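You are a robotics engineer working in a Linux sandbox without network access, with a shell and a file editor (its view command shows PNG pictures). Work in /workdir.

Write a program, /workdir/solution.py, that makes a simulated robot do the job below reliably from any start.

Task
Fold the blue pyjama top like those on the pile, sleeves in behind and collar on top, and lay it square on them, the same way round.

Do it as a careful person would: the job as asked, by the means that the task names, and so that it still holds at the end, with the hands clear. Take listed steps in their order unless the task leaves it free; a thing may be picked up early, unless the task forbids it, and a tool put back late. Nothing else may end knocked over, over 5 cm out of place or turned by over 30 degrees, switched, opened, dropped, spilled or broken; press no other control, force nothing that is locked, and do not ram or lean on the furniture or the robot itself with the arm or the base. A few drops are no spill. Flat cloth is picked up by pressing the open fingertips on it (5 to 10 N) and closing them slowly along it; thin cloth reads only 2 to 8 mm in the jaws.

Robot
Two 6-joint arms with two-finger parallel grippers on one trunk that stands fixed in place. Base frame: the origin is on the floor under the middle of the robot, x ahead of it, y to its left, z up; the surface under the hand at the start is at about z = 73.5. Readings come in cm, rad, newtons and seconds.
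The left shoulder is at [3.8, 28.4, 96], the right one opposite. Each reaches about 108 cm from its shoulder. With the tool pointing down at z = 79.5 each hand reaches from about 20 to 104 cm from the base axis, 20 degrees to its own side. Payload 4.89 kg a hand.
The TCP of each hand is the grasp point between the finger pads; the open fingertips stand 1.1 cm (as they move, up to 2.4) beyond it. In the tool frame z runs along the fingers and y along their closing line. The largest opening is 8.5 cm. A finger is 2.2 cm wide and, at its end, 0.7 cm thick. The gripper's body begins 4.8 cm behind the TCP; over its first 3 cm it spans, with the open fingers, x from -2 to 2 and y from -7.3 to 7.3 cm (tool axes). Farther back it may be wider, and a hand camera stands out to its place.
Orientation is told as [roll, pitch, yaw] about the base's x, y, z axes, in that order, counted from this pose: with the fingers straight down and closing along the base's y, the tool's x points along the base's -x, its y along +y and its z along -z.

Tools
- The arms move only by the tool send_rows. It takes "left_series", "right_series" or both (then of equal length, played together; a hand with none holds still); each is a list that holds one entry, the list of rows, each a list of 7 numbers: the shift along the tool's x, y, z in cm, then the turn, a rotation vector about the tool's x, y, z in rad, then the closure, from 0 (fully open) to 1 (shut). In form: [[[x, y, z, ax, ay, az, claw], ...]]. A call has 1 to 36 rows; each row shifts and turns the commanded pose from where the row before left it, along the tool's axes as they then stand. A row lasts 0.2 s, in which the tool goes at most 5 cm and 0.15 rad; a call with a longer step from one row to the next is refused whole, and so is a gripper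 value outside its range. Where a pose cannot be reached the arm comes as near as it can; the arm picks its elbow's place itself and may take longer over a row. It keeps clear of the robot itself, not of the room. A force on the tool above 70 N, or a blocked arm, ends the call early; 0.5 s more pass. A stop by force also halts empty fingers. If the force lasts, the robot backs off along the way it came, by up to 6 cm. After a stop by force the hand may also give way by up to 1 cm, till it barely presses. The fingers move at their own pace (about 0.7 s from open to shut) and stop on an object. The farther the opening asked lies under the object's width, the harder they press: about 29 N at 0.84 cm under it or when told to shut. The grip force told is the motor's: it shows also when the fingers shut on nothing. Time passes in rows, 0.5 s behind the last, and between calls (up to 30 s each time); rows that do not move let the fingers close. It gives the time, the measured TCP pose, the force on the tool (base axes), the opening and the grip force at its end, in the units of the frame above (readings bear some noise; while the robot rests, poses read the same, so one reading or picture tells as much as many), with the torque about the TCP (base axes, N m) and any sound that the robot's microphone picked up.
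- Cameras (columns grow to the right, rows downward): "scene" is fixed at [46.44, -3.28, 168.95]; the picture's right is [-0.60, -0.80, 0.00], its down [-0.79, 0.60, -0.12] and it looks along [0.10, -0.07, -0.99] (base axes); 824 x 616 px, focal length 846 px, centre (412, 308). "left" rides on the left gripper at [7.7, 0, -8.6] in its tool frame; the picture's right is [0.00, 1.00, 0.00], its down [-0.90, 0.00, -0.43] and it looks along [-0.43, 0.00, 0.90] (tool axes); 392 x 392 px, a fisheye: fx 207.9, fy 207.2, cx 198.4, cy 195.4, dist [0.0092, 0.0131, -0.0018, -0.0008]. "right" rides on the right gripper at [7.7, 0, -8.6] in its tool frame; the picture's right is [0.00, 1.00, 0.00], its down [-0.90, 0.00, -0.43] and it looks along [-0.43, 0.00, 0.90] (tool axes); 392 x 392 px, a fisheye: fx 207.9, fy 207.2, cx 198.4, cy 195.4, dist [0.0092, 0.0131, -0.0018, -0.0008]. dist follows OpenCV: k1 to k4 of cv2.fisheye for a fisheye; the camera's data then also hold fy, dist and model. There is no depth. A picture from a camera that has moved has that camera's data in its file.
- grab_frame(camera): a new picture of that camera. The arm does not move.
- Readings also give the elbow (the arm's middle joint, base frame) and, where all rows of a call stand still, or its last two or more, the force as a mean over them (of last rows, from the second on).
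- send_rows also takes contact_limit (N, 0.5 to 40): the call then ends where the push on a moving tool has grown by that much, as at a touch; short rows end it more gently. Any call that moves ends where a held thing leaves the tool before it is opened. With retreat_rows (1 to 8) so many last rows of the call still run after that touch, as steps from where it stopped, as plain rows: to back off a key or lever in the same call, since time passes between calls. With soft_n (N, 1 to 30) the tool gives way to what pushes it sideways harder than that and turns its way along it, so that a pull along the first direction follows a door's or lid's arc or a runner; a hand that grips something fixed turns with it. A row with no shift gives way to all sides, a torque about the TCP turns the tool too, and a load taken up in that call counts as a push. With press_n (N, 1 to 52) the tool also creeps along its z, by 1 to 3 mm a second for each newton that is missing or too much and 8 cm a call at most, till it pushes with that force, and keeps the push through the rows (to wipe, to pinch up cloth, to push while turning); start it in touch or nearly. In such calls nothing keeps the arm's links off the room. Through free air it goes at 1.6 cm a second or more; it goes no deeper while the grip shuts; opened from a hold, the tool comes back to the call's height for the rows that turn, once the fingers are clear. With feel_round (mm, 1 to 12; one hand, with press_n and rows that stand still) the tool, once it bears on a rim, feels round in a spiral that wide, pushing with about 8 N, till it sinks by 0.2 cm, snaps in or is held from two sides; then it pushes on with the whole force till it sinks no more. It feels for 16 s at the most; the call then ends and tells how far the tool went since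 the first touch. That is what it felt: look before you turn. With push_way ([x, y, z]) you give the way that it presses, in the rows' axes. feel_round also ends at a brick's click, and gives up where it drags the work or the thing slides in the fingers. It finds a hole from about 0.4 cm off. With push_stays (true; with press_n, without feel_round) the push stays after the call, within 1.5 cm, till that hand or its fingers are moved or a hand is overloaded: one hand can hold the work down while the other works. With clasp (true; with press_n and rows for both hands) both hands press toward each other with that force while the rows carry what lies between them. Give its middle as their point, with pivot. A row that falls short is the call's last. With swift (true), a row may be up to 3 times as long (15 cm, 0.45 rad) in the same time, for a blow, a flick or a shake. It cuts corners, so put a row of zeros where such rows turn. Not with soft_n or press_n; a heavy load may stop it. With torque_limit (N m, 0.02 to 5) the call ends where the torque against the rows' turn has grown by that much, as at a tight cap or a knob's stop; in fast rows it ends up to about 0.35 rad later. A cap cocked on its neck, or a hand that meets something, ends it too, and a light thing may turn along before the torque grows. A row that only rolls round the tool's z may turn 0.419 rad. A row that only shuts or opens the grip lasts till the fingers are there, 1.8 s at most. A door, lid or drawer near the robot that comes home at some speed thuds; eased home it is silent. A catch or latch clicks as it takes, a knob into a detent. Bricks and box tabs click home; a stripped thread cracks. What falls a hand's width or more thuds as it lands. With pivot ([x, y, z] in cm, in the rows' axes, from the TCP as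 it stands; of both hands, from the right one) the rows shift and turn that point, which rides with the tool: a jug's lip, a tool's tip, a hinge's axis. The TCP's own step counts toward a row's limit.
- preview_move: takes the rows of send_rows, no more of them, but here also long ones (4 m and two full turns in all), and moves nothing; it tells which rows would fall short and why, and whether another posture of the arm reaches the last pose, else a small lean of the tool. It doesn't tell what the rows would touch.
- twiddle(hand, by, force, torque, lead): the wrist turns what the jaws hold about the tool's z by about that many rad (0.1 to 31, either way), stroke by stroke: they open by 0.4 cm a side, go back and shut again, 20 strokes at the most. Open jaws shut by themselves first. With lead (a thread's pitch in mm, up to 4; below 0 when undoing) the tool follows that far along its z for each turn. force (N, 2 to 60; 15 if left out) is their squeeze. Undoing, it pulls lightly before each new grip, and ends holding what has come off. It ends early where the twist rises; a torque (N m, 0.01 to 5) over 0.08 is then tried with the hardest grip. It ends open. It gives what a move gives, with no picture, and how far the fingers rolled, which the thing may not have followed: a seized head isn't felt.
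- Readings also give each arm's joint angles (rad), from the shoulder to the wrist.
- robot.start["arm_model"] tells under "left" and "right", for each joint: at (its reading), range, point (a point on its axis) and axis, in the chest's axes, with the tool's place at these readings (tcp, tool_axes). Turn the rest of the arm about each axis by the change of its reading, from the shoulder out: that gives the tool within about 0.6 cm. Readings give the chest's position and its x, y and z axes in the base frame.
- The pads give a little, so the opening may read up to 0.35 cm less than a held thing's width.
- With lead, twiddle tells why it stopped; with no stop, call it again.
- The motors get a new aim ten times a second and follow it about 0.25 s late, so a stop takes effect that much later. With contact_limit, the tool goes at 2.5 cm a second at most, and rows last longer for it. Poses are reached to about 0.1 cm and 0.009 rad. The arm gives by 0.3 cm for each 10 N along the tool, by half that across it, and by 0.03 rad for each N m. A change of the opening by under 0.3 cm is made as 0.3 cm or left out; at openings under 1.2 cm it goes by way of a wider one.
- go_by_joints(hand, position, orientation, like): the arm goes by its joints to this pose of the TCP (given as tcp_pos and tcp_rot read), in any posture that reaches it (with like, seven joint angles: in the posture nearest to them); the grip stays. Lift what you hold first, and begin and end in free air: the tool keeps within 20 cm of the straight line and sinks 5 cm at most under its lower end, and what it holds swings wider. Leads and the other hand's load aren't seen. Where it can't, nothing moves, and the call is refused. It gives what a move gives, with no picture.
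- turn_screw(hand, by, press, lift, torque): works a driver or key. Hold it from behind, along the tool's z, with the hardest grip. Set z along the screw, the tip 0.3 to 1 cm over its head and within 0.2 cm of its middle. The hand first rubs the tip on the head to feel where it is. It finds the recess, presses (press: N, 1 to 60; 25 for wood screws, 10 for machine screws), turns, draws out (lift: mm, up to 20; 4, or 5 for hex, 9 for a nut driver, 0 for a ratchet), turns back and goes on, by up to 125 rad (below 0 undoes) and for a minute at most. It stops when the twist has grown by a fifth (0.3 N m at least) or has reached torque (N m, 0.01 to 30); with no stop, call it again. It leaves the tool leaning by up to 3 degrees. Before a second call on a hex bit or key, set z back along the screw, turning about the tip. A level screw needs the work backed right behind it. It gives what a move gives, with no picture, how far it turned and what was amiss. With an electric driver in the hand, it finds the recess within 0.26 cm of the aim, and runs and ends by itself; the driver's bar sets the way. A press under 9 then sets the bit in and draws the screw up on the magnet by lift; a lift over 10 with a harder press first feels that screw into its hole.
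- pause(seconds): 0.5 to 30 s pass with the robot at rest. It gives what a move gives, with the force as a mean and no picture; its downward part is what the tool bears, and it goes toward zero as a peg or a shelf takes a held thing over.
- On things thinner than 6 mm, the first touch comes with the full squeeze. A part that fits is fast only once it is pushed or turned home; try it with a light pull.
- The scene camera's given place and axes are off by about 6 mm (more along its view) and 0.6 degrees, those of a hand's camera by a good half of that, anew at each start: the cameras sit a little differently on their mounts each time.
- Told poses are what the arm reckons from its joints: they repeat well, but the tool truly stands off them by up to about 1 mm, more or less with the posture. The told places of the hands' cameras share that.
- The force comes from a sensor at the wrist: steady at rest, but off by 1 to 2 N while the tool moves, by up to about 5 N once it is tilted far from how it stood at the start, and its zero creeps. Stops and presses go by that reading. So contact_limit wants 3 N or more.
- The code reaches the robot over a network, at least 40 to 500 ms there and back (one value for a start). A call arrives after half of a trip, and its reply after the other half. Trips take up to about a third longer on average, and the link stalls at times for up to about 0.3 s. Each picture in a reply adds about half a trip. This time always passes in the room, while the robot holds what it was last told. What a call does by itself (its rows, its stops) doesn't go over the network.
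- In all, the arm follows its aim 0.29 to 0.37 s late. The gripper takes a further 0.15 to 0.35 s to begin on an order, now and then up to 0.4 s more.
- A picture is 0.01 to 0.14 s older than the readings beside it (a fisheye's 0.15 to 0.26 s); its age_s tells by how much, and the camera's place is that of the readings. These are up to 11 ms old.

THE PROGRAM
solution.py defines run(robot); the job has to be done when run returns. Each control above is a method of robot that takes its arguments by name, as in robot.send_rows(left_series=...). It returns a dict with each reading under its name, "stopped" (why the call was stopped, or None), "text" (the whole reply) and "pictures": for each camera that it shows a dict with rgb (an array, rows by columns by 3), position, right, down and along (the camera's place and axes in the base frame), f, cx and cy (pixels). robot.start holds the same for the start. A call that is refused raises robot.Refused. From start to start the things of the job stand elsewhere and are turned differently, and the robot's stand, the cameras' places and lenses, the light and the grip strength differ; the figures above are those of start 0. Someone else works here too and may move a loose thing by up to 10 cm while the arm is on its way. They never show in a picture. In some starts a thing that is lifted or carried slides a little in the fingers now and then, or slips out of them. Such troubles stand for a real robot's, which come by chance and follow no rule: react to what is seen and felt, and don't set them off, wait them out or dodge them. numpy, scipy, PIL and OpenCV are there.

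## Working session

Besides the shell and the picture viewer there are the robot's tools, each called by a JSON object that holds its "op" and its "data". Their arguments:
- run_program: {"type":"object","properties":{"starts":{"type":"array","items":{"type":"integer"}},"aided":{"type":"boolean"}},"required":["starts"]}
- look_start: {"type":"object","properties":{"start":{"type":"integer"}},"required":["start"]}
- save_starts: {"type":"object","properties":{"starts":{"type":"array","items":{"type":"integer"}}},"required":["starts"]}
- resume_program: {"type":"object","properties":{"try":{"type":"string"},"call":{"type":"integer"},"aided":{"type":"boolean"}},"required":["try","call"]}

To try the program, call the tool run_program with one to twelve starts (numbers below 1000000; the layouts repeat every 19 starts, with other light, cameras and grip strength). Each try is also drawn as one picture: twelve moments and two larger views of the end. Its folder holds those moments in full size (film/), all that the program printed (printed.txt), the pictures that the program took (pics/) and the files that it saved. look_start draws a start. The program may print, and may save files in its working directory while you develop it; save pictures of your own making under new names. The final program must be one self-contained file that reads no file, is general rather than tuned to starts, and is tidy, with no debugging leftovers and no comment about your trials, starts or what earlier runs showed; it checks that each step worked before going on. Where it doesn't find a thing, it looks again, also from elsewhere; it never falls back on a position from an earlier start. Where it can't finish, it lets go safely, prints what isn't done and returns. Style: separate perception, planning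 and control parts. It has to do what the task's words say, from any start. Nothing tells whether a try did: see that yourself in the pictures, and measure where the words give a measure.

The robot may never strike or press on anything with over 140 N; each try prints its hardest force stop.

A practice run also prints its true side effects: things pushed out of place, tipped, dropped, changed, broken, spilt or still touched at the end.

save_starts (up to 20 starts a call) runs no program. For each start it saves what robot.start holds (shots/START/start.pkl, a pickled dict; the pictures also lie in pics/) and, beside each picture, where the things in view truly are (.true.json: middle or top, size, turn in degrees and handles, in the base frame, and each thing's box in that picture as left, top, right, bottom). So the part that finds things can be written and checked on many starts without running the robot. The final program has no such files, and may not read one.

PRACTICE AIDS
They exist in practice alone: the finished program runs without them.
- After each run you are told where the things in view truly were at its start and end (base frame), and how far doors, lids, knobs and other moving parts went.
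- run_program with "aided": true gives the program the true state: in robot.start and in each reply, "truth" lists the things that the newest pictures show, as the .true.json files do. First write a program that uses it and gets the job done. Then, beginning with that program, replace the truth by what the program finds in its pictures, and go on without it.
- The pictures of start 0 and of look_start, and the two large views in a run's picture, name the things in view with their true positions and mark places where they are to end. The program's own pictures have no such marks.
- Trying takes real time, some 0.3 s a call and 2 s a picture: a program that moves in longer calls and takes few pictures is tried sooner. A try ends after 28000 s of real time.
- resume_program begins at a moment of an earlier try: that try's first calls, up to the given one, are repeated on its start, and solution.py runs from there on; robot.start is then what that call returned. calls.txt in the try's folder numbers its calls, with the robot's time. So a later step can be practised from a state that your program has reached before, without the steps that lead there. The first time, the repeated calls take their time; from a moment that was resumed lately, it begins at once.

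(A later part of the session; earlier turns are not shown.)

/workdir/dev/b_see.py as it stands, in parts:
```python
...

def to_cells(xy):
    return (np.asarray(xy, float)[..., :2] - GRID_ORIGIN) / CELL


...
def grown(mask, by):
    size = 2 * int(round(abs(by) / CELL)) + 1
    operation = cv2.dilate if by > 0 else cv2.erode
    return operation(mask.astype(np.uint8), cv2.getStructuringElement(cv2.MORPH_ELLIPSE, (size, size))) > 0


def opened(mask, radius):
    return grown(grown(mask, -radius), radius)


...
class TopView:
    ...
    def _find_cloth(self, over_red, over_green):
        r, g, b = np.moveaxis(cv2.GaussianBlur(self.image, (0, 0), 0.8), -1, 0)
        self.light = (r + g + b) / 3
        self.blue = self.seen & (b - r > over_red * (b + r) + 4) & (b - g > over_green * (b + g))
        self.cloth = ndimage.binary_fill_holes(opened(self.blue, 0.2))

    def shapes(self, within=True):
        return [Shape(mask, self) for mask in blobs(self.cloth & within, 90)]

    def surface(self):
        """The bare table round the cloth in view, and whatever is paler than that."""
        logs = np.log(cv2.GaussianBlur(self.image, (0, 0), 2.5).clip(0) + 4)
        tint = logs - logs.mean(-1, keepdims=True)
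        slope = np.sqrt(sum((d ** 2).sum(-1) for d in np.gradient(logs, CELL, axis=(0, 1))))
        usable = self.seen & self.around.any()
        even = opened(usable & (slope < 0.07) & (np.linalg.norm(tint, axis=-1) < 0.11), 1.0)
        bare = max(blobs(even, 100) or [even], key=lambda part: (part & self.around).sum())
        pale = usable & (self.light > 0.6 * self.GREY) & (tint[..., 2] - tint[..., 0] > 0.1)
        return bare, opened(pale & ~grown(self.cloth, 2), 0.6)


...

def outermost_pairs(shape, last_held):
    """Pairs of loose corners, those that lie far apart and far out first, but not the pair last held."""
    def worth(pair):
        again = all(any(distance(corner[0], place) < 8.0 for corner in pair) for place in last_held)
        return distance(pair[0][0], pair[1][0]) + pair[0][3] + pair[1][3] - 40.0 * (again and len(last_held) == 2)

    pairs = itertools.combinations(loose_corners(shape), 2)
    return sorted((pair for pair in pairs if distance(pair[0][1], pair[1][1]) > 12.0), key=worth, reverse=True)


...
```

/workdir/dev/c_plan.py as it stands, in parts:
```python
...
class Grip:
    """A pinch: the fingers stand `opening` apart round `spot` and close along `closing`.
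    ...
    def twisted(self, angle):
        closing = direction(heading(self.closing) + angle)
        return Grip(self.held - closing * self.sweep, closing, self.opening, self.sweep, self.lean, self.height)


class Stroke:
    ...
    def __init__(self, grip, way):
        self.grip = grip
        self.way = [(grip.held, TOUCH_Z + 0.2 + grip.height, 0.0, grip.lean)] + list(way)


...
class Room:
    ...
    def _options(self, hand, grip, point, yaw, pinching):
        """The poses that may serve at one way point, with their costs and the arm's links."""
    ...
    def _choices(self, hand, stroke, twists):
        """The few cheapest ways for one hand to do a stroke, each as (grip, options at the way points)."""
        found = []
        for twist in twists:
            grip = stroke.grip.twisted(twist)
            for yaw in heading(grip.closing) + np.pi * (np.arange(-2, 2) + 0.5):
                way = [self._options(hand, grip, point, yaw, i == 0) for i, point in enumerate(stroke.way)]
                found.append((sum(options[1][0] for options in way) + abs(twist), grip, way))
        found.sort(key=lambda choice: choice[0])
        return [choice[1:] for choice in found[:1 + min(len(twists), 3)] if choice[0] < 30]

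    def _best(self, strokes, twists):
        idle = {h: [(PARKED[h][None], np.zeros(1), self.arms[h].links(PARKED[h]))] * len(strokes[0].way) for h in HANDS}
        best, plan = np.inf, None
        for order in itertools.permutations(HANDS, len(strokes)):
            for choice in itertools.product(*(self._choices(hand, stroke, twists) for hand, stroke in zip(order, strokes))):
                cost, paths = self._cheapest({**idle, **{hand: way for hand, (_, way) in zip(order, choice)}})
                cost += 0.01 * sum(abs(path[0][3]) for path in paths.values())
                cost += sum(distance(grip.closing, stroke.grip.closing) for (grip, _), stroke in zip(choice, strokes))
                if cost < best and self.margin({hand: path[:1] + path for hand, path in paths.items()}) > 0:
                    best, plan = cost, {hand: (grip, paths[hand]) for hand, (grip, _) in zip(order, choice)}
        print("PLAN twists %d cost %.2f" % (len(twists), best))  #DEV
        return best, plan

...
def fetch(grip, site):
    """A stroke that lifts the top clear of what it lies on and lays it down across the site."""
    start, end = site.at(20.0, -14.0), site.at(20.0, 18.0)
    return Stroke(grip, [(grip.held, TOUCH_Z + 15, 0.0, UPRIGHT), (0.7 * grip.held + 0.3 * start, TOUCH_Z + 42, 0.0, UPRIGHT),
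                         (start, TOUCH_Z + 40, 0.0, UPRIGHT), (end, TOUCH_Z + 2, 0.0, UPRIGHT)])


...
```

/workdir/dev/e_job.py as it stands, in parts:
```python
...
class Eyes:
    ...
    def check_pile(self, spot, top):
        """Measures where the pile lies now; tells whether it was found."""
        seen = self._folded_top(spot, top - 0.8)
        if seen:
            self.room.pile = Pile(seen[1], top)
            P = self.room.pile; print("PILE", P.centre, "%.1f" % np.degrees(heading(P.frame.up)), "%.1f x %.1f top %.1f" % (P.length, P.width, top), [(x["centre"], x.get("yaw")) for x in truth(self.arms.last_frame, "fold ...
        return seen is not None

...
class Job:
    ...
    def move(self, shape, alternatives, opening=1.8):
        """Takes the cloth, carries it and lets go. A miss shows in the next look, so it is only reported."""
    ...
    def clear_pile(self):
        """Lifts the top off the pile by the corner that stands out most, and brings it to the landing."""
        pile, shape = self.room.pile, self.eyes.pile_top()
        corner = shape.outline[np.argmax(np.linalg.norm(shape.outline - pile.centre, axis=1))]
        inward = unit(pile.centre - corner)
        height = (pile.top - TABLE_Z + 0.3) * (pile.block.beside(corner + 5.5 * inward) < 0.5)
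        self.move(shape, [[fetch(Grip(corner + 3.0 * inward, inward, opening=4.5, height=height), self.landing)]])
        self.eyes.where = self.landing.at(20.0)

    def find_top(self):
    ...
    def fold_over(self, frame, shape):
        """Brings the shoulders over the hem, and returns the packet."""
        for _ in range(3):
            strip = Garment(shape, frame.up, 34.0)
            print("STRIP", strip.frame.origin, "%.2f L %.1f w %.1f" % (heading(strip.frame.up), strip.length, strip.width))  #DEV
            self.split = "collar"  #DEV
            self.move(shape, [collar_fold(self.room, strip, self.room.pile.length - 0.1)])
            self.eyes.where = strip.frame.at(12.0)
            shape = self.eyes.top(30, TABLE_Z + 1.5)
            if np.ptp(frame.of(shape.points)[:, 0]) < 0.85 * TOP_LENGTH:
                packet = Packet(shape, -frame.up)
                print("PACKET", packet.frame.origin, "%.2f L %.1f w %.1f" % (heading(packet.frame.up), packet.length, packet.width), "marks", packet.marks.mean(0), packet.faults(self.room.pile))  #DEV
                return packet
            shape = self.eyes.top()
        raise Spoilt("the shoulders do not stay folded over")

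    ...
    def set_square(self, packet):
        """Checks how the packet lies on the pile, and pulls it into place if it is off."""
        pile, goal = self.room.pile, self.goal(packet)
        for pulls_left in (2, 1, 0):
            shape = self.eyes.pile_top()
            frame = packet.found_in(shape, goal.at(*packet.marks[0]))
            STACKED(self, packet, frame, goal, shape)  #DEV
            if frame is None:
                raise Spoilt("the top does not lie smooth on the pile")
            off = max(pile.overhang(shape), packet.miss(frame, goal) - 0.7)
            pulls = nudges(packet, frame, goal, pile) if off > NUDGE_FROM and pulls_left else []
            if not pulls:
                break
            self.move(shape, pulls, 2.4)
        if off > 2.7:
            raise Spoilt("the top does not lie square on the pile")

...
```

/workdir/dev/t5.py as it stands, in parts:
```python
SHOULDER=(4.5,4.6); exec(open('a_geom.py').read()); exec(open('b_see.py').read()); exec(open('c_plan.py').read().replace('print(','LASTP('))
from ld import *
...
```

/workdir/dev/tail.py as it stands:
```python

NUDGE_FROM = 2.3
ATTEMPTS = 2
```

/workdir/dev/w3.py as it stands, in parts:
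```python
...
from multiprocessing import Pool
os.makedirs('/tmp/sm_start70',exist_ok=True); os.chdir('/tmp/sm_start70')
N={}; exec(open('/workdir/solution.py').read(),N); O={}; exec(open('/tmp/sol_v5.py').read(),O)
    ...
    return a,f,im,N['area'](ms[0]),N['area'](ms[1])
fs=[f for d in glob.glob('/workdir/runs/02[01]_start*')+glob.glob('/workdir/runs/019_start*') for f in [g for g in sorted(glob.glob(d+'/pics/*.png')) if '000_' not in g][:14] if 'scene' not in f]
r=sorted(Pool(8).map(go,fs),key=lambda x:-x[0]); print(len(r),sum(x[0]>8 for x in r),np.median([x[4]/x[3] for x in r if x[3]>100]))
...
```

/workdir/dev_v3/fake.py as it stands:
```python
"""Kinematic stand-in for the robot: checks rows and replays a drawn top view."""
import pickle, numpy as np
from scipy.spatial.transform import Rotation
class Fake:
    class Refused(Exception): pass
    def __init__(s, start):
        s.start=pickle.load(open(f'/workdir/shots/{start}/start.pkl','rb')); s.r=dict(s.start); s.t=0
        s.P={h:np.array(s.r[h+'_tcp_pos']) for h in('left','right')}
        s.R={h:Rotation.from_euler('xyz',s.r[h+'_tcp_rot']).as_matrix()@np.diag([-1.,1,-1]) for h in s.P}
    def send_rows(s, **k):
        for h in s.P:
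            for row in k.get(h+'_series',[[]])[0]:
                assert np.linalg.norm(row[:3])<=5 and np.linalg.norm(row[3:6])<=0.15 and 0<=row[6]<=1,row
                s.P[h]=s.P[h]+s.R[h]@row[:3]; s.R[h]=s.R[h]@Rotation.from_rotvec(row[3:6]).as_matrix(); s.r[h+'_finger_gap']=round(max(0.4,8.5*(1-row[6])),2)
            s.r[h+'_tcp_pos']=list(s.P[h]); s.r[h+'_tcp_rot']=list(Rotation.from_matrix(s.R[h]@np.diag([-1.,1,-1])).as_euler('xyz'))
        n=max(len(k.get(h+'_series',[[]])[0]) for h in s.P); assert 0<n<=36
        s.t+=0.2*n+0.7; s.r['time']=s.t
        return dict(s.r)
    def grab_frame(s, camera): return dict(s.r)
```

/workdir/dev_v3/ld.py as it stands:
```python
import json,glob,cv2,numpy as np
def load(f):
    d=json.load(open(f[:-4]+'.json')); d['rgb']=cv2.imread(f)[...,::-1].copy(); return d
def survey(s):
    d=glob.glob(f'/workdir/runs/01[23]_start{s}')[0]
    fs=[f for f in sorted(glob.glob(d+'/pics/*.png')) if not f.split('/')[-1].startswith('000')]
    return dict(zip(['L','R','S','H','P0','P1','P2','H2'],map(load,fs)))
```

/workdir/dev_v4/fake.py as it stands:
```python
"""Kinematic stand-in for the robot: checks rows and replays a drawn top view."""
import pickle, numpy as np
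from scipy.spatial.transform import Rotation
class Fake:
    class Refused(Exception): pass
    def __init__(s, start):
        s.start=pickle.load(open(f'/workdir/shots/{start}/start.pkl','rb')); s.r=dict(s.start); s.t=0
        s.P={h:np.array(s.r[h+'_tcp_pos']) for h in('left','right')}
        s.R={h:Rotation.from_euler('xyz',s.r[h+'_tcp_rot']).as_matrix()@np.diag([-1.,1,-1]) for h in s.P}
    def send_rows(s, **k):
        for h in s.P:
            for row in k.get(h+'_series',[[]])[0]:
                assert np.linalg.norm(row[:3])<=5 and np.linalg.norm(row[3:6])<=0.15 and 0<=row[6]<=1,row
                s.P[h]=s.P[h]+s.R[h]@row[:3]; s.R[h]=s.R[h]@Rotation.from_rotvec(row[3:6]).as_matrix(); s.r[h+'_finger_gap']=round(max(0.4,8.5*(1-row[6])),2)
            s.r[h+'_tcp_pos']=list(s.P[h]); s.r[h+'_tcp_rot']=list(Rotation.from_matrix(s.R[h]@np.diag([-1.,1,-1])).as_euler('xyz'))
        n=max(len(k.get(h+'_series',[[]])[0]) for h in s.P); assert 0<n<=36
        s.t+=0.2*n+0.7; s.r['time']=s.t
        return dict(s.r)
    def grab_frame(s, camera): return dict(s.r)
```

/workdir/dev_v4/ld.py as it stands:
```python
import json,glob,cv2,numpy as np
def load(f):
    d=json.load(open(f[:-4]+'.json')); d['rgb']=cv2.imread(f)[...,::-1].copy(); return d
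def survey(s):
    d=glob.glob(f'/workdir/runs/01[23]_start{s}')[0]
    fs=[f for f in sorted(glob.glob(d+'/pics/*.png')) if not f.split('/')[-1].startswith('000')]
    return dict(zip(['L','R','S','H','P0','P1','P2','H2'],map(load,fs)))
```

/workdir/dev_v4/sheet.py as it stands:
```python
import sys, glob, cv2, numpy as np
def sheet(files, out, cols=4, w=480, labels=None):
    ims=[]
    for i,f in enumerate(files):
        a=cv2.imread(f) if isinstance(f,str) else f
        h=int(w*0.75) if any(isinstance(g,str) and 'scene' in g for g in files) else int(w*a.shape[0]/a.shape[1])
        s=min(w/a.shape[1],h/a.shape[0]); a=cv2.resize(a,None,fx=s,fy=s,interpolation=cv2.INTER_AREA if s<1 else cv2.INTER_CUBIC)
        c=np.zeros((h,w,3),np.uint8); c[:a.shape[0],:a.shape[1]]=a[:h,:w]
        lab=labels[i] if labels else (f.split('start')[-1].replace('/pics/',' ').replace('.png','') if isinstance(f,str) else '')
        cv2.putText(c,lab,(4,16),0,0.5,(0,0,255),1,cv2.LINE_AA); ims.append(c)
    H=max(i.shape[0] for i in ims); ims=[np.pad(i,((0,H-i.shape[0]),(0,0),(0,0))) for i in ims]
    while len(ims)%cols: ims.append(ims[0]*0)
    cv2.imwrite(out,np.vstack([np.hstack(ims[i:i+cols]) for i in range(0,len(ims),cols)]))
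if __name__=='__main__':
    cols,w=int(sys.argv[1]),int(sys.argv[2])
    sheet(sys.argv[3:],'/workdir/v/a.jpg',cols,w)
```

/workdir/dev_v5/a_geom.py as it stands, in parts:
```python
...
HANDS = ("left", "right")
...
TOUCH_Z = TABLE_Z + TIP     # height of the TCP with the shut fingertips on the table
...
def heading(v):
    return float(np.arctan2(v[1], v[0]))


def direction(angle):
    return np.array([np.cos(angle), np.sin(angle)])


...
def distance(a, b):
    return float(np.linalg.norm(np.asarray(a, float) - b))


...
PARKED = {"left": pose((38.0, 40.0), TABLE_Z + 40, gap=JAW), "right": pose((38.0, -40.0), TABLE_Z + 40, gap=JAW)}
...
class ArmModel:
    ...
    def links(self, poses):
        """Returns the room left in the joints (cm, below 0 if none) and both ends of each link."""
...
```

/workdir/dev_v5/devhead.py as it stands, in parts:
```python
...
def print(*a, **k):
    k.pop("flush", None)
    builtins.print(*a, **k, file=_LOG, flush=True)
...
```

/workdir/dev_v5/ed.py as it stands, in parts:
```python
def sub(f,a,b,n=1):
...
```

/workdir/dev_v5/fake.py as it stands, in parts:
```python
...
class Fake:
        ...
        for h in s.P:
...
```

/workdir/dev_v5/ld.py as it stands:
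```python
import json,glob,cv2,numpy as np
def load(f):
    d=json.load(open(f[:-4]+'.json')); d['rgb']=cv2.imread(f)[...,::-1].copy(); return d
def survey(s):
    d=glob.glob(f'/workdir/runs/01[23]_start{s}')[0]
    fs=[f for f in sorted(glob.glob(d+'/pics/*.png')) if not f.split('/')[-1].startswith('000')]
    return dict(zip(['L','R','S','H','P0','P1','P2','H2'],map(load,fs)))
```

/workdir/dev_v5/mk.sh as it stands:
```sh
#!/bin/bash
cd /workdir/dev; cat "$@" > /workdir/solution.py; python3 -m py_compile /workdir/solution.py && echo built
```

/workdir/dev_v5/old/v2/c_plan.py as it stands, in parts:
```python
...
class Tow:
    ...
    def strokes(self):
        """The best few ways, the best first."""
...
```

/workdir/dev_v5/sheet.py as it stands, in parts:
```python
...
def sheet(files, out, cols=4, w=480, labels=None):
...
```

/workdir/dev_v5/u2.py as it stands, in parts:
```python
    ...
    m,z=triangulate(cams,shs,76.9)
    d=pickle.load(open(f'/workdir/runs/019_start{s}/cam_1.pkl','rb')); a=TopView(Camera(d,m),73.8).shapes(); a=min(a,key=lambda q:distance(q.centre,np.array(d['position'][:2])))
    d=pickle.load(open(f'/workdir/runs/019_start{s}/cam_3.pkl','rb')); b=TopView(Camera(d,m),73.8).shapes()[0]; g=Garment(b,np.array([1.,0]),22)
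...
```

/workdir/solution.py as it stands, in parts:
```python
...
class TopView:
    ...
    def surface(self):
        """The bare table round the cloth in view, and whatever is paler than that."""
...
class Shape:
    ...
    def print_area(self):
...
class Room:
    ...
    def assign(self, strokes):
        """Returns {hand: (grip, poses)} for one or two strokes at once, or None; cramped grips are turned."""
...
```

View /workdir/v/b.jpg

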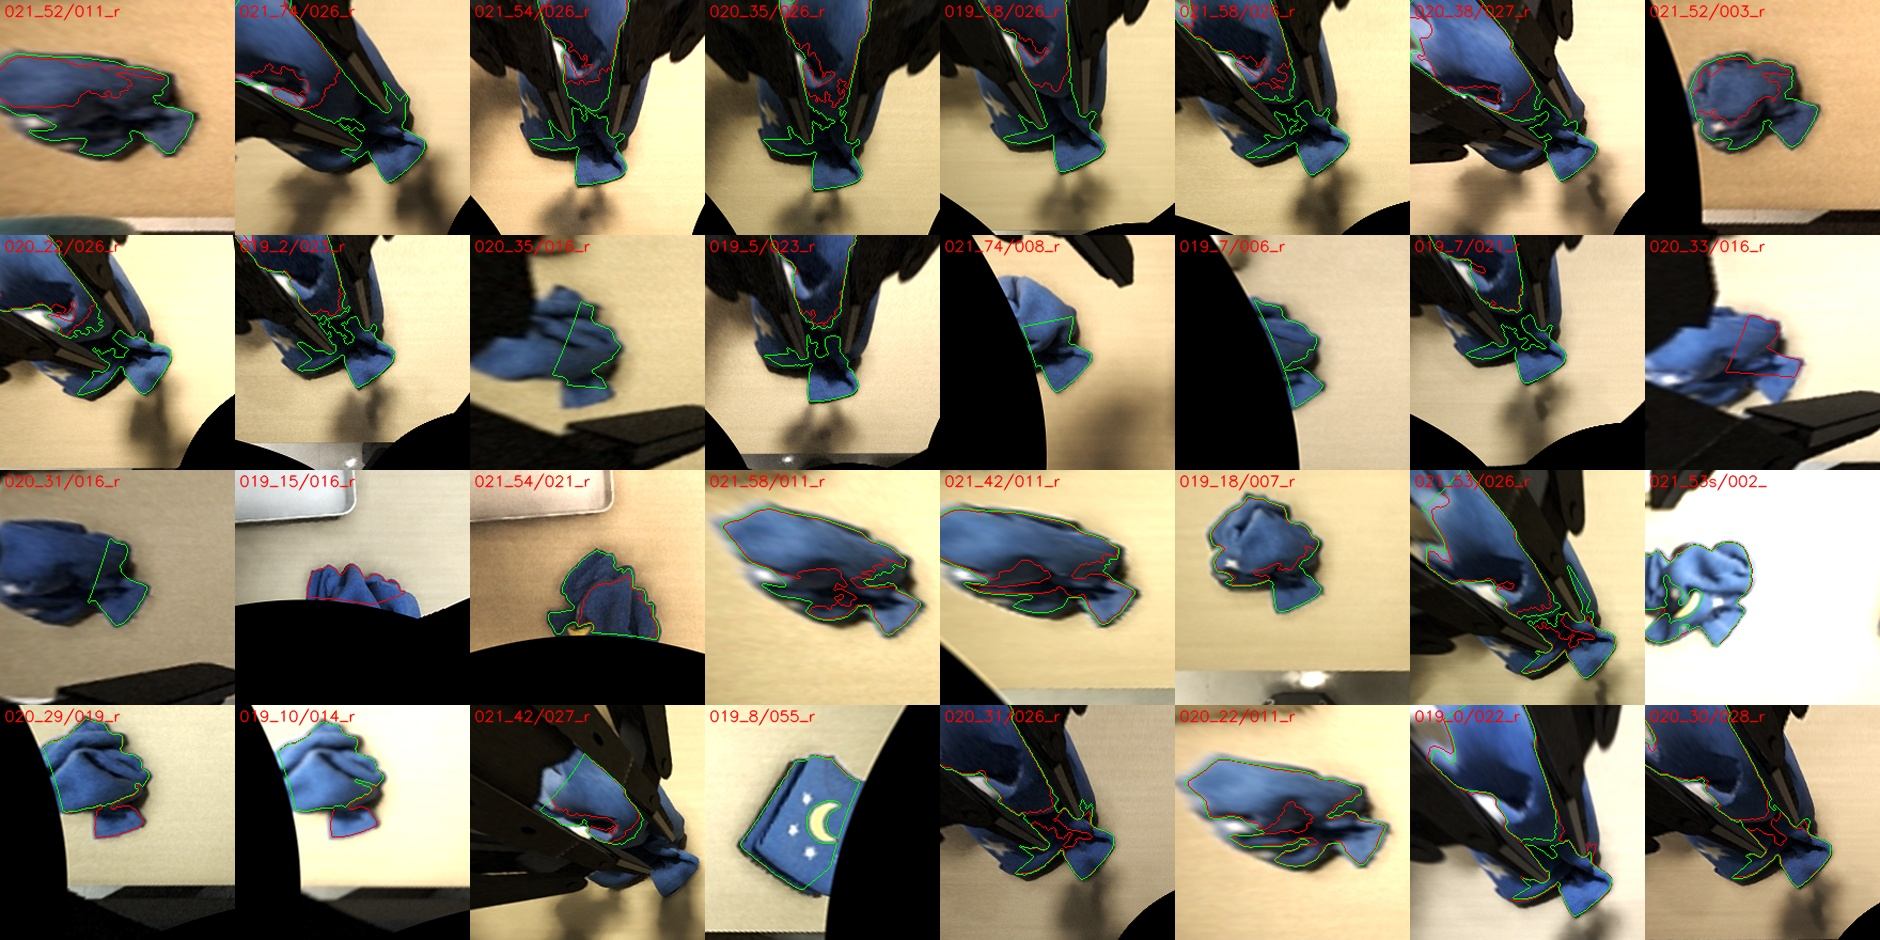

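```bash
cd /workdir/dev; cat > /tmp/e3.py <<'EOF'
from ed import *
sub('b_see.py','''        self.cloth = ndimage.binary_fill_holes(opened(self.blue, 0.2))
''','''        cloth = opened(self.blue, 0.2)
        creases = grown(grown(cloth, 1.0), -1.0) & (self.light < 0.4 * self.GREY)
        self.cloth = ndimage.binary_fill_holes(cloth | creases)
''')
sub('c_plan.py','''        closing = direction(heading(self.closing) + angle)
        return Grip(self.held - closing * self.sweep, closing, self.opening, self.sweep, self.lean, self.height)
''','''        return Grip(self.spot, direction(heading(self.closing) + angle), self.opening, self.sweep, self.lean, self.height)

    def way_point(self):
        return self.held, TOUCH_Z + 0.2 + self.height, 0.0, self.lean
''')
sub('c_plan.py','''        self.grip = grip
        self.way = [(grip.held, TOUCH_Z + 0.2 + grip.height, 0.0, grip.lean)] + list(way)
''','''        self.grip, self.way = grip, way
''')
sub('c_plan.py',"for i, point in enumerate(stroke.way)]","for i, point in enumerate([grip.way_point()] + stroke.way)]")
sub('c_plan.py',"way = [self._options(hand, grip, point, yaw, i == 0) for i,","way = [self._options(hand, grip, point, yaw, i == 0)\n                       for i,")
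sub('c_plan.py',"        idle = {h: [(PARKED[h][None], np.zeros(1), self.arms[h].links(PARKED[h]))] * len(strokes[0].way) for h in HANDS}","        count = 1 + len(strokes[0].way)\n        idle = {hand: [(PARKED[hand][None], np.zeros(1), self.arms[hand].links(PARKED[hand]))] * count for hand in HANDS}")
sub('c_plan.py','''print("PLAN twists %d cost %.2f" % (len(twists), best))''','''print("PLAN twists %d cost %.2f" % (len(twists), best) + ("/%.1f" % max(min(distance(g.closing, s.grip.closing) for s in strokes) for g, _ in plan.values()) if plan and len(twists) > 1 else ""))''')
EOF
PYTHONPATH=. python3 /tmp/e3.py; ./mk.sh a_geom.py devhead.py b_see.py c_plan.py d_ctl.py e_job.py tail.py
cat > w4.py <<'EOF'
# first heap view of every run: mask and chosen pair
import sys,glob,cv2,numpy as np,os,pickle,time
from ld import *
from sheet import sheet
from multiprocessing import Pool
os.makedirs('/tmp/sm_start70',exist_ok=True); os.chdir('/tmp/sm_start70')
N={}; exec(open('/workdir/solution.py').read(),N)
def go(d):
    data=pickle.load(open(d+'/cam_1.pkl','rb')) if os.path.exists(d+'/cam_1.pkl') else load(d+'/pics/025_right.png')
    v=N['TopView'](N['Camera'](data),73.8); sh=min([s for s in v.shapes() if s.area>150],key=lambda s:np.linalg.norm(s.centre-v.camera.pos[:2]))
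    c=np.round(N['to_cells'](sh.centre)).astype(int); im=np.clip(v.image[...,::-1]*1.4,0,255).astype(np.uint8).copy()
    cv2.drawContours(im,cv2.findContours(sh.mask.astype(np.uint8),cv2.RETR_EXTERNAL,cv2.CHAIN_APPROX_NONE)[0],-1,(0,255,0),1)
    for k in N['outermost_pairs'](sh,[])[0]:
        q=np.round(N['to_cells'](k[1]+np.outer([-1.8,1.8],k[2]))[:,::-1]).astype(int); cv2.line(im,tuple(map(int,q[0])),tuple(map(int,q[1])),(0,0,255),2)
    return im[c[0]-75:c[0]+75,c[1]-75:c[1]+75][::-1,::-1].copy(),d.split('/')[-1].replace('start','')+' %d'%sh.area
r=Pool(8).map(go,sorted(glob.glob('/workdir/runs/02[0-9]_start*')+glob.glob('/workdir/runs/019_start*'))[-36:])
sheet([x[0] for x in r],'/workdir/v/b.jpg',9,205,[x[1] for x in r])
EOF
python3 w4.py; timeout 400 python3 t5.py | cut -c1-175 | grep T
```

```text
built
 8 n34 l18 site back 0 y -26 a 0.0 2.2s cuff:0.22 hem:Tinf dl:0.03 dr:0.99 side:0.32 side:0.17 collar:0.86 in0.0 tow:1.43 2.7s c8.9 skew 0.93 [  0.   1.   3.   8.  23.  54.  9
18 n39 l3 site back -1 y -22 a 0.0 2.0s cuff:T1.56/0.9 hem:Tinf dl:0.18 dr:0.37 side:0.13 side:0.30 collar:T1.68/0.4 in0.5 tow:1.76 0.6s c8.2 skew 0.94 [ 0.  1.  5. 15. 28. 40
```

View /workdir/v/b.jpg

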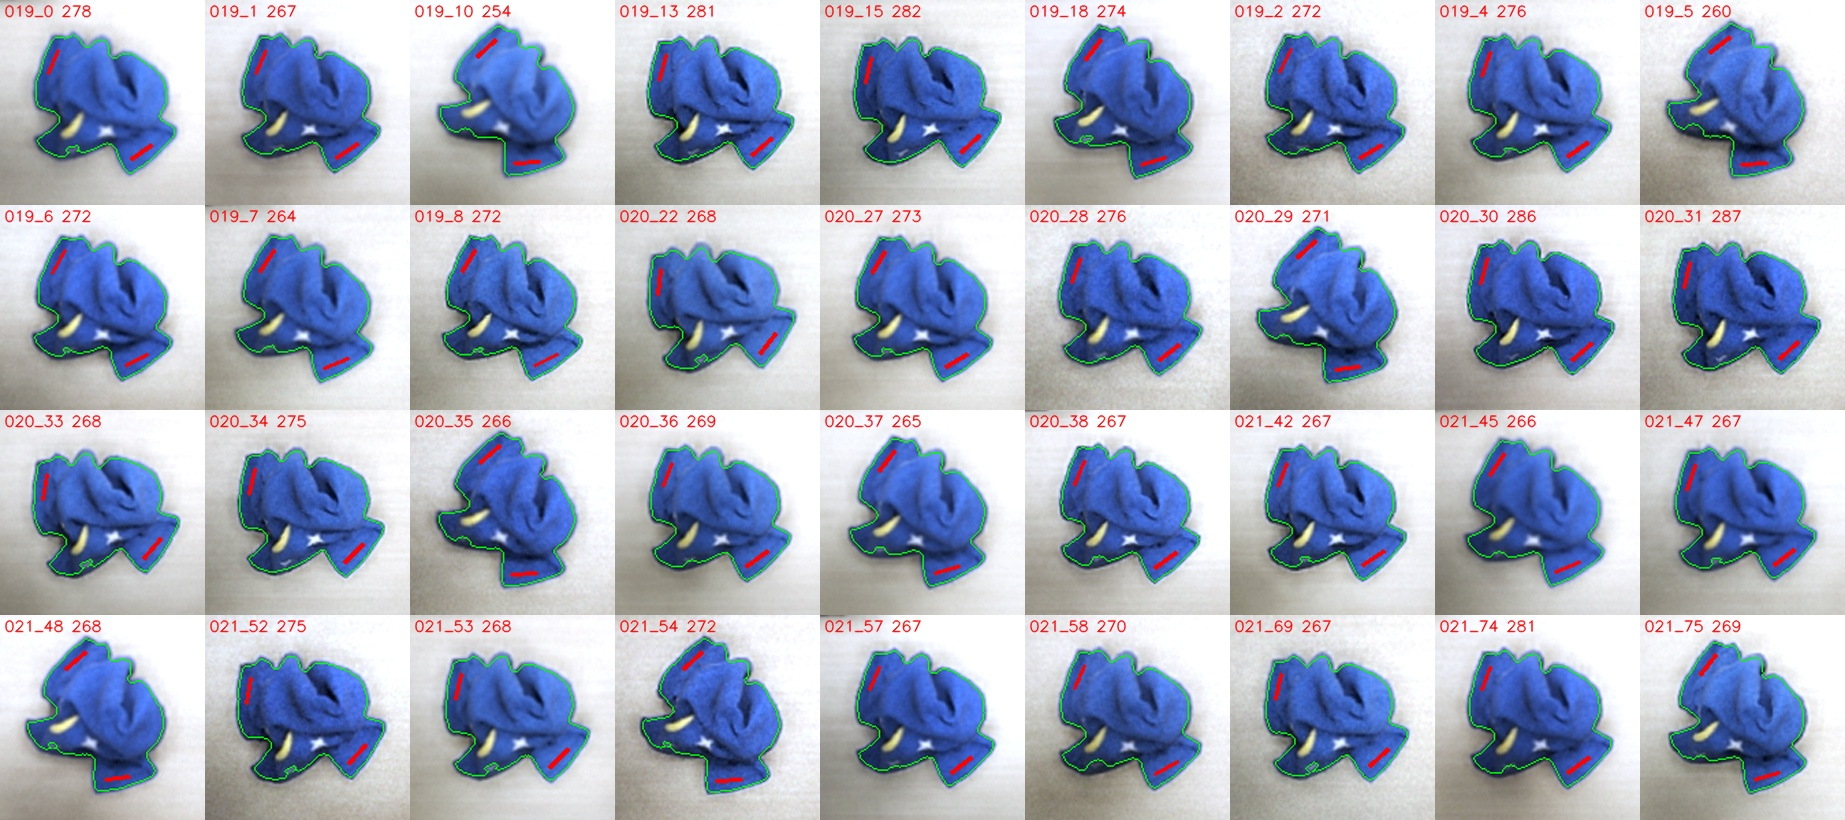

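```bash
cd /workdir/dev; cat > w5.py <<'EOF'
# replay of the survey
import sys,glob,cv2,numpy as np,os,pickle,time,io
from ld import *
from fake import Fake
from multiprocessing import Pool
os.makedirs('/tmp/sm_start70',exist_ok=True); os.chdir('/tmp/sm_start70')
G={}; exec(open('/workdir/solution.py').read(),G)
P={0:(39,34,72.1,-53.6,10),1:(29,24,45.9,-68.9,-9),3:(29,24,51,-61,2),4:(24,19,46.7,-79.8,30),7:(29,14,53.9,-78.8,6),8:(34,19,54,-74,-32),9:(24,29,56.1,-63.2,-18),10:(19,34,41.4,-53.8,-27),11:(34,29,63,-69,1),12:(39,34,56.6,-54.4,16),14:(19,34,41.6,-55.1,21),15:(39,14,65.5,-72.1,-15),16:(29,24,53.2,-64.1,-14),17:(39,34,55.1,-51.1,-2),18:(39,4,70,-94,8)}
def go(d):
    S=int(d.split('start')[-1]); seq=[load(f) for f in sorted(glob.glob(d+'/pics/*.png')) if '000_' not in f][:14]
    R=Fake(S%19); R.grab_frame=lambda camera:dict(pictures={camera:seq.pop(0)})
    j=G['Job'](R)
    try: j.eyes.survey()
    except Exception as e: return f'{S} {e!r}'
    T,p=j.room.table,j.room.pile; n,l,x,y,a=P.get(S%19,(0,)*5); site=G['choose_site'](j.room)
    return f'{S} tab {T.near-n:.1f} {T.far-n-70:.1f} {T.left-l:.1f} tub '+' '.join(str(np.r_[t.min(0)-(n+40.6,l-37.4),t.max(0)-(n+68.8,l-2.6)].round(1)) for t in T.things)+f' pile {(p.centre-(x,y)).round(1)} {np.degrees(G["heading"](p.frame.up))-a:.1f} {p.length:.1f} x {p.width:.1f} top {p.top:.1f} print {p.shape.print_area():.0f} site {site.origin[0]-n:.0f} {site.origin[1]:.0f} {G["heading"](site.up):.1f}'
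for x in Pool(8).map(go,sorted(glob.glob('/workdir/runs/02[0-9]_start*'))[-24:]): print(x)
EOF
python3 w5.py
```

```text
22 tab -0.4 -1.2 -1.2 tub [-0.  -0.6  0.   0.9] pile [-0.2  0.1] -0.6 22.7 x 18.5 top 77.9 print 34 site -0 -14 0.0
27 tab 0.0 -0.4 -1.2 tub [-0.1 -0.5  0.9  1. ] pile [ 0.3 -0.3] -0.1 22.7 x 18.7 top 77.9 print 35 site 0 -20 0.0
28 tab 0.0 -0.6 -1.8 tub [-0.1 -0.8  0.4  0.2] pile [ 0.  -0.1] 0.6 22.7 x 18.8 top 77.8 print 34 site 4 -24 0.1
29 tab 1.0 -0.6 -1.2 tub [-0.1 -0.2 -0.1  0.4] pile [0.1 0. ] 0.3 22.6 x 18.6 top 77.8 print 34 site 4 -16 0.0
30 tab -0.2 -0.4 -1.2 tub [ 0.1 -0.5  0.9  1. ] pile [ 0.3 -0.3] 0.0 23.0 x 18.9 top 77.8 print 32 site 1 -20 0.0
31 tab -0.4 -0.6 -1.4 tub [-0.4 -0.8  0.9  1. ] pile [ 0. -0.] -0.6 22.8 x 18.8 top 77.9 print 31 site -0 -10 0.0
33 tab 0.4 -0.6 -1.0 tub [-0.3 -0.7  0.5  1. ] pile [-0. -0.] -0.4 22.6 x 18.7 top 77.9 print 33 site 4 -18 0.1
34 tab -0.2 -0.8 -1.4 tub [-0.  -0.8  0.6  0.8] pile [-0.1 -0. ] 0.0 22.8 x 18.7 top 77.9 print 33 site -1 -12 0.0
35 tab 0.0 -1.2 -1.2 tub [-0.4 -0.8  0.2  1.1] [  8.5 -25.2  -2.6 -37.5] pile [-0.1  0.2] 0.1 22.6 x 18.6 top 77.9 print 35 site 1 -24 0.1
36 tab 0.4 -0.6 -0.8 tub [ 0.4 -0.1  0.8  1.4] pile [0.1 0. ] -0.4 22.6 x 18.5 top 77.8 print 34 site 0 -10 0.0
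37 tab -0.2 -0.8 -1.0 tub [ 0.  -0.2  0.3  1. ] pile [-0.2  0.2] -1.1 22.8 x 18.8 top 77.9 print 34 site -1 -22 0.0
38 tab -0.4 -0.4 -1.4 tub [ 0.1 -0.1  1.1  1. ] pile [-0.   0.1] 0.3 22.7 x 18.8 top 78.0 print 33 site -0 -8 0.0
42 tab 0.0 -0.8 -1.2 tub [-0.1 -0.4  0.3  0.6] pile [0.1 0.3] 0.0 22.8 x 18.9 top 77.8 print 32 site 2 -28 0.0
45 tab 0.2 0.2 -1.4 tub [ 0.1 -0.1  1.1  0.2] pile [0.  0.1] 0.3 22.6 x 18.6 top 77.9 print 37 site -1 -14 0.0
47 tab 0.8 -0.4 -1.2 tub [ 0.3 -0.5 -0.   0.3] pile [-0. -0.] 0.4 22.9 x 18.8 top 78.0 print 35 site 5 -24 0.1
48 tab -0.4 -1.4 -1.4 tub [-0.5 -0.4 -0.   0.8] pile [-0.1  0.1] 0.6 22.7 x 18.7 top 77.9 print 36 site 4 -16 0.0
52 tab 1.0 0.2 -1.4 tub [ 0.7 -0.6  0.8  0.3] pile [0.1 0. ] -0.5 22.7 x 18.8 top 77.9 print 32 site 5 -18 0.1
53 tab 0.0 -0.6 -1.4 tub [-0.1 -0.5  0.8  0.9] pile [-0.1  0. ] 0.1 22.7 x 18.6 top 77.9 print 35 site -1 -14 0.0
54 tab 0.2 -0.4 -1.0 tub [-0.2 -0.6  0.7  1.1] pile [-0.1  0.2] 0.3 22.7 x 18.8 top 77.9 print 34 site 1 -24 0.1
57 tab 0.2 -0.6 -1.4 tub [-0.3 -0.3  1.   1.1] pile [-0.1  0.2] 0.5 22.7 x 18.6 top 78.0 print 34 site 0 -8 0.0
58 tab -0.4 0.4 -1.6 tub [ 0.1 -0.3  1.2  0.2] pile [ 0. -0.] 0.6 22.6 x 18.8 top 78.0 print 36 site 2 -24 0.0
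69 tab 0.2 -0.6 -1.2 tub [ 0.2 -0.6  1.   1.2] pile [-0.1  0.1] -0.5 22.8 x 18.8 top 78.1 print 35 site 0 -10 0.0
74 tab -0.4 1.0 -1.8 tub [ 0.  -0.1  2.   0.5] pile [-0.  0.] -0.4 22.7 x 18.6 top 77.9 print 35 site -0 -8 0.0
75 tab -0.4 -0.2 -1.0 tub [-0.1 -0.1  1.2  0.9] pile [-0.1  0.3] -0.8 22.9 x 18.9 top 78.0 print 33 site -1 -22 0.0
```

```bash
cd /workdir/dev; cat > w6.py <<'EOF'
import sys,glob,cv2,numpy as np,os,pickle,time,io
from ld import *
from fake import Fake
from multiprocessing import Pool
os.makedirs('/tmp/sm_start70',exist_ok=True); os.chdir('/tmp/sm_start70')
G={}; exec(open('/workdir/solution.py').read(),G)
def go(d):
    S=int(d.split('start')[-1]); seq=[load(f) for f in sorted(glob.glob(d+'/pics/*.png')) if '000_' not in f][:14]
    R=Fake(S%19); R.grab_frame=lambda camera:dict(pictures={camera:seq.pop(0)})
    j=G['Job'](R); j.eyes.survey(); out=[]
    G['print']=lambda *a:out.append(' '.join(map(str,a)))
    v=0;vs=[]
    for l in open(d+'/log.txt'):
        if l.startswith('VIEW'): v=int(l.split()[1])
        if l.startswith('STRIP'): vs.append(v)
    for v in vs:
        view=G['TopView'](G['Camera'](pickle.load(open(d+f'/cam_{v}.pkl','rb')),j.arms.mount['right']),73.8)
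        strip=G['Garment'](view.shapes()[0],np.array([1.,0]),34.)
        j.room.assign(G['collar_fold'](j.room,strip,22.6))
    return S,out
for x in Pool(8).map(go,[f'/workdir/runs/021_start{s}' for s in (57,45,53,75,42,69)]+[f'/workdir/runs/020_start{s}' for s in (31,34,36,37,38,22)]): print(x)
d='/workdir/runs/020_start35'; cams=[G['Camera'](load(f)) for f in sorted(glob.glob(d+'/pics/*.png')) if '000_' not in f][:9]
from sheet import sheet
ims=[]
for c in (cams[0],cams[1],cams[8]):
    v=G['TopView'](c,76.); b,p=v.surface(); im=np.clip(v.image[...,::-1]*1.2,0,255).astype(np.uint8).copy()
    cv2.drawContours(im,cv2.findContours(p.astype(np.uint8),cv2.RETR_LIST,cv2.CHAIN_APPROX_NONE)[0],-1,(0,0,255),2); ims.append(im[::-1,::-1])
sheet(ims,'/workdir/v/b.jpg',3,600,['L','R','near'])
EOF
python3 w6.py
```

```text
(57, ['INSET 1.0 drawn 6.1', 'PLAN twists 1 cost 0.27', 'INSET 0.5 drawn 7.0', 'PLAN twists 1 cost 0.29'])
(45, ['INSET 2.0 drawn 6.6', 'PLAN twists 1 cost 1.04'])
(53, ['INSET 1.5 drawn 6.7', 'PLAN twists 1 cost 0.36'])
(75, ['INSET 1.5 drawn 6.0', 'PLAN twists 1 cost inf', 'PLAN twists 5 cost 2.22/0.4'])
(42, ['INSET 1.0 drawn 7.6', 'PLAN twists 1 cost 0.78'])
(69, ['INSET 0.0 drawn 4.9', 'PLAN twists 1 cost 4.93'])
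(31, ['INSET 1.0 drawn 5.0', 'PLAN twists 1 cost 0.25', 'INSET 0.0 drawn 0.0', 'PLAN twists 1 cost 0.19'])
(34, ['INSET 0.5 drawn 6.9', 'PLAN twists 1 cost 0.45'])
(36, ['INSET 1.5 drawn 4.2', 'PLAN twists 1 cost 0.22'])
(37, ['INSET 0.0 drawn 8.0', 'PLAN twists 1 cost inf', 'PLAN twists 5 cost 2.20/0.4', 'INSET 0.5 drawn 6.1', 'PLAN twists 1 cost inf', 'PLAN twists 5 cost 1.45/0.4'])
(38, ['INSET 1.0 drawn 5.6', 'PLAN twists 1 cost 0.27'])
(22, ['INSET 0.0 drawn 8.1', 'PLAN twists 1 cost 0.62'])
```

View /workdir/v/b.jpg

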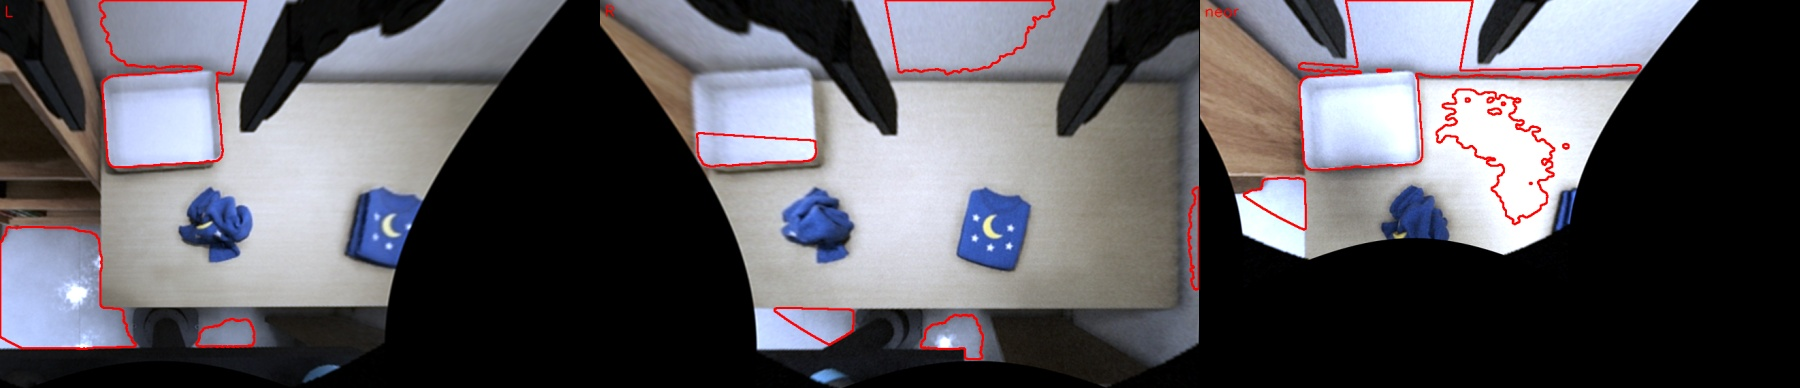

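```bash
cd /workdir/dev; cat > /tmp/e4.py <<'EOF'
from ed import *
import re
sub('b_see.py','tint[..., 2] - tint[..., 0] > 0.1)','tint[..., 2] - tint[..., 0] > 0.15)')
s=open('e_job.py').read(); s='\n'.join(l for l in s.split('\n') if 'self.split' not in l and '"split"' not in l); open('e_job.py','w').write(s)
sub('e_job.py','''        self.move(shape, [[fetch(Grip(corner + 3.0 * inward, inward, opening=4.5, height=height), self.landing)]])
''','''        self.move(shape, [[fetch(Grip(corner + 3.0 * inward, inward, opening=4.5, height=height), self.landing)]])
        self.eyes.check_pile(pile.centre, pile.top)
''')
sub('e_job.py','if off > 2.7:','if off > 2.8:')
EOF
PYTHONPATH=. python3 /tmp/e4.py; ./mk.sh a_geom.py devhead.py b_see.py c_plan.py d_ctl.py e_job.py tail.py; python3 w5.py | cut -c1-75; timeout 300 python3 smoke.py 020 22; grep -v "^  mv" /tmp/sm_start70/log.txt | tail -9 | cut -c1-200
```

```text
built
22 tab -0.4 -1.2 -1.2 tub [ 1.   0.3 -1.1  0.1] pile [-0.2  0.1] -0.6 22.7 
27 tab 0.0 -0.4 -1.2 tub [0.5 0.4 0.4 0.5] pile [ 0.3 -0.3] -0.1 22.7 x 18.
28 tab 0.0 -0.6 -1.8 tub [ 0.3 -0.4  0.3  0.1] pile [ 0.  -0.1] 0.6 22.7 x 
29 tab 1.0 -0.6 -1.2 tub [0.4 0.1 0.2 0.5] pile [0.1 0. ] 0.3 22.6 x 18.6 t
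30 tab -0.2 -0.4 -1.2 tub [ 0.2 -0.2  0.8  1. ] pile [ 0.3 -0.3] 0.0 23.0 x
31 tab -0.4 -0.6 -1.4 tub [-0.2 -0.5  0.8  1. ] pile [ 0. -0.] -0.6 22.8 x 
33 tab 0.4 -0.6 -1.0 tub [ 0.6  0.1 -0.5  0.3] pile [-0. -0.] -0.4 22.6 x 1
34 tab -0.2 -0.8 -1.4 tub [0.5 0.4 0.3 0.6] pile [-0.1 -0. ] 0.0 22.8 x 18.
35 tab 0.0 -1.2 -1.2 tub [-0.3 -0.5  0.2  1.1] pile [-0.1  0.2] 0.1 22.6 x 
36 tab 0.4 -0.6 -0.8 tub [ 1.   0.6 -0.2  0.8] pile [0.1 0. ] -0.4 22.6 x 1
37 tab -0.2 -0.8 -1.0 tub [ 2.   1.1 -1.2 -0. ] pile [-0.2  0.2] -1.1 22.8 
38 tab -0.4 -0.4 -1.4 tub [0.5 0.5 0.4 0.9] pile [-0.   0.1] 0.3 22.7 x 18.
42 tab 0.0 -0.8 -1.2 tub [ 0.3 -0.   0.1  0.3] pile [0.1 0.3] 0.0 22.8 x 18
45 tab 0.2 0.2 -1.4 tub [ 1.2  0.7 -0.2 -0.4] pile [0.  0.1] 0.3 22.6 x 18.
47 tab 0.8 -0.4 -1.2 tub [ 0.7 -0.1 -0.   0.3] pile [-0. -0.] 0.4 22.9 x 18
48 tab -0.4 -1.4 -1.4 tub [ 0.  -0.  -0.2  0.6] pile [-0.1  0.1] 0.6 22.7 x
52 tab 1.0 0.2 -1.4 tub [ 1.8  0.4  0.2 -0.3] pile [0.1 0. ] -0.5 22.7 x 18
53 tab 0.0 -0.6 -1.4 tub [0.7 0.7 0.  0.4] pile [-0.1  0. ] 0.1 22.7 x 18.6
54 tab 0.2 -0.4 -1.0 tub [ 1.   0.2 -0.3  0.3] pile [-0.1  0.2] 0.3 22.7 x 
57 tab 0.2 -0.6 -1.4 tub [0.  0.1 1.  1.1] pile [-0.1  0.2] 0.5 22.7 x 18.6
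58 tab -0.4 0.4 -1.6 tub [0.7 0.2 1.  0.1] pile [ 0. -0.] 0.6 22.6 x 18.8 t
69 tab 0.2 -0.6 -1.2 tub [0.8 1.  0.7 0.9] pile [-0.1  0.1] -0.5 22.8 x 18.
74 tab -0.4 1.0 -1.8 tub [-0.1  0.   2.1  0.9] pile [-0.  0.] -0.4 22.7 x 1
75 tab -0.4 -0.2 -1.0 tub [0.6 0.6 0.5 0.7] pile [-0.1  0.3] -0.8 22.9 x 18
21.824755668640137 0
PLAN twists 1 cost 0.03
VIEW 7 area 1060 [ 48.48 -12.67] []
PLAN twists 1 cost 0.57
VIEW 8 area 747 [ 47.77 -17.35] []
PLAN twists 1 cost 0.57
VIEW 9 area 445 [ 41.99 -17.26] []
PLAN twists 1 cost 0.49
Starting over: the loose top is not to be seen.
Not done: the loose top is not to be seen.
```

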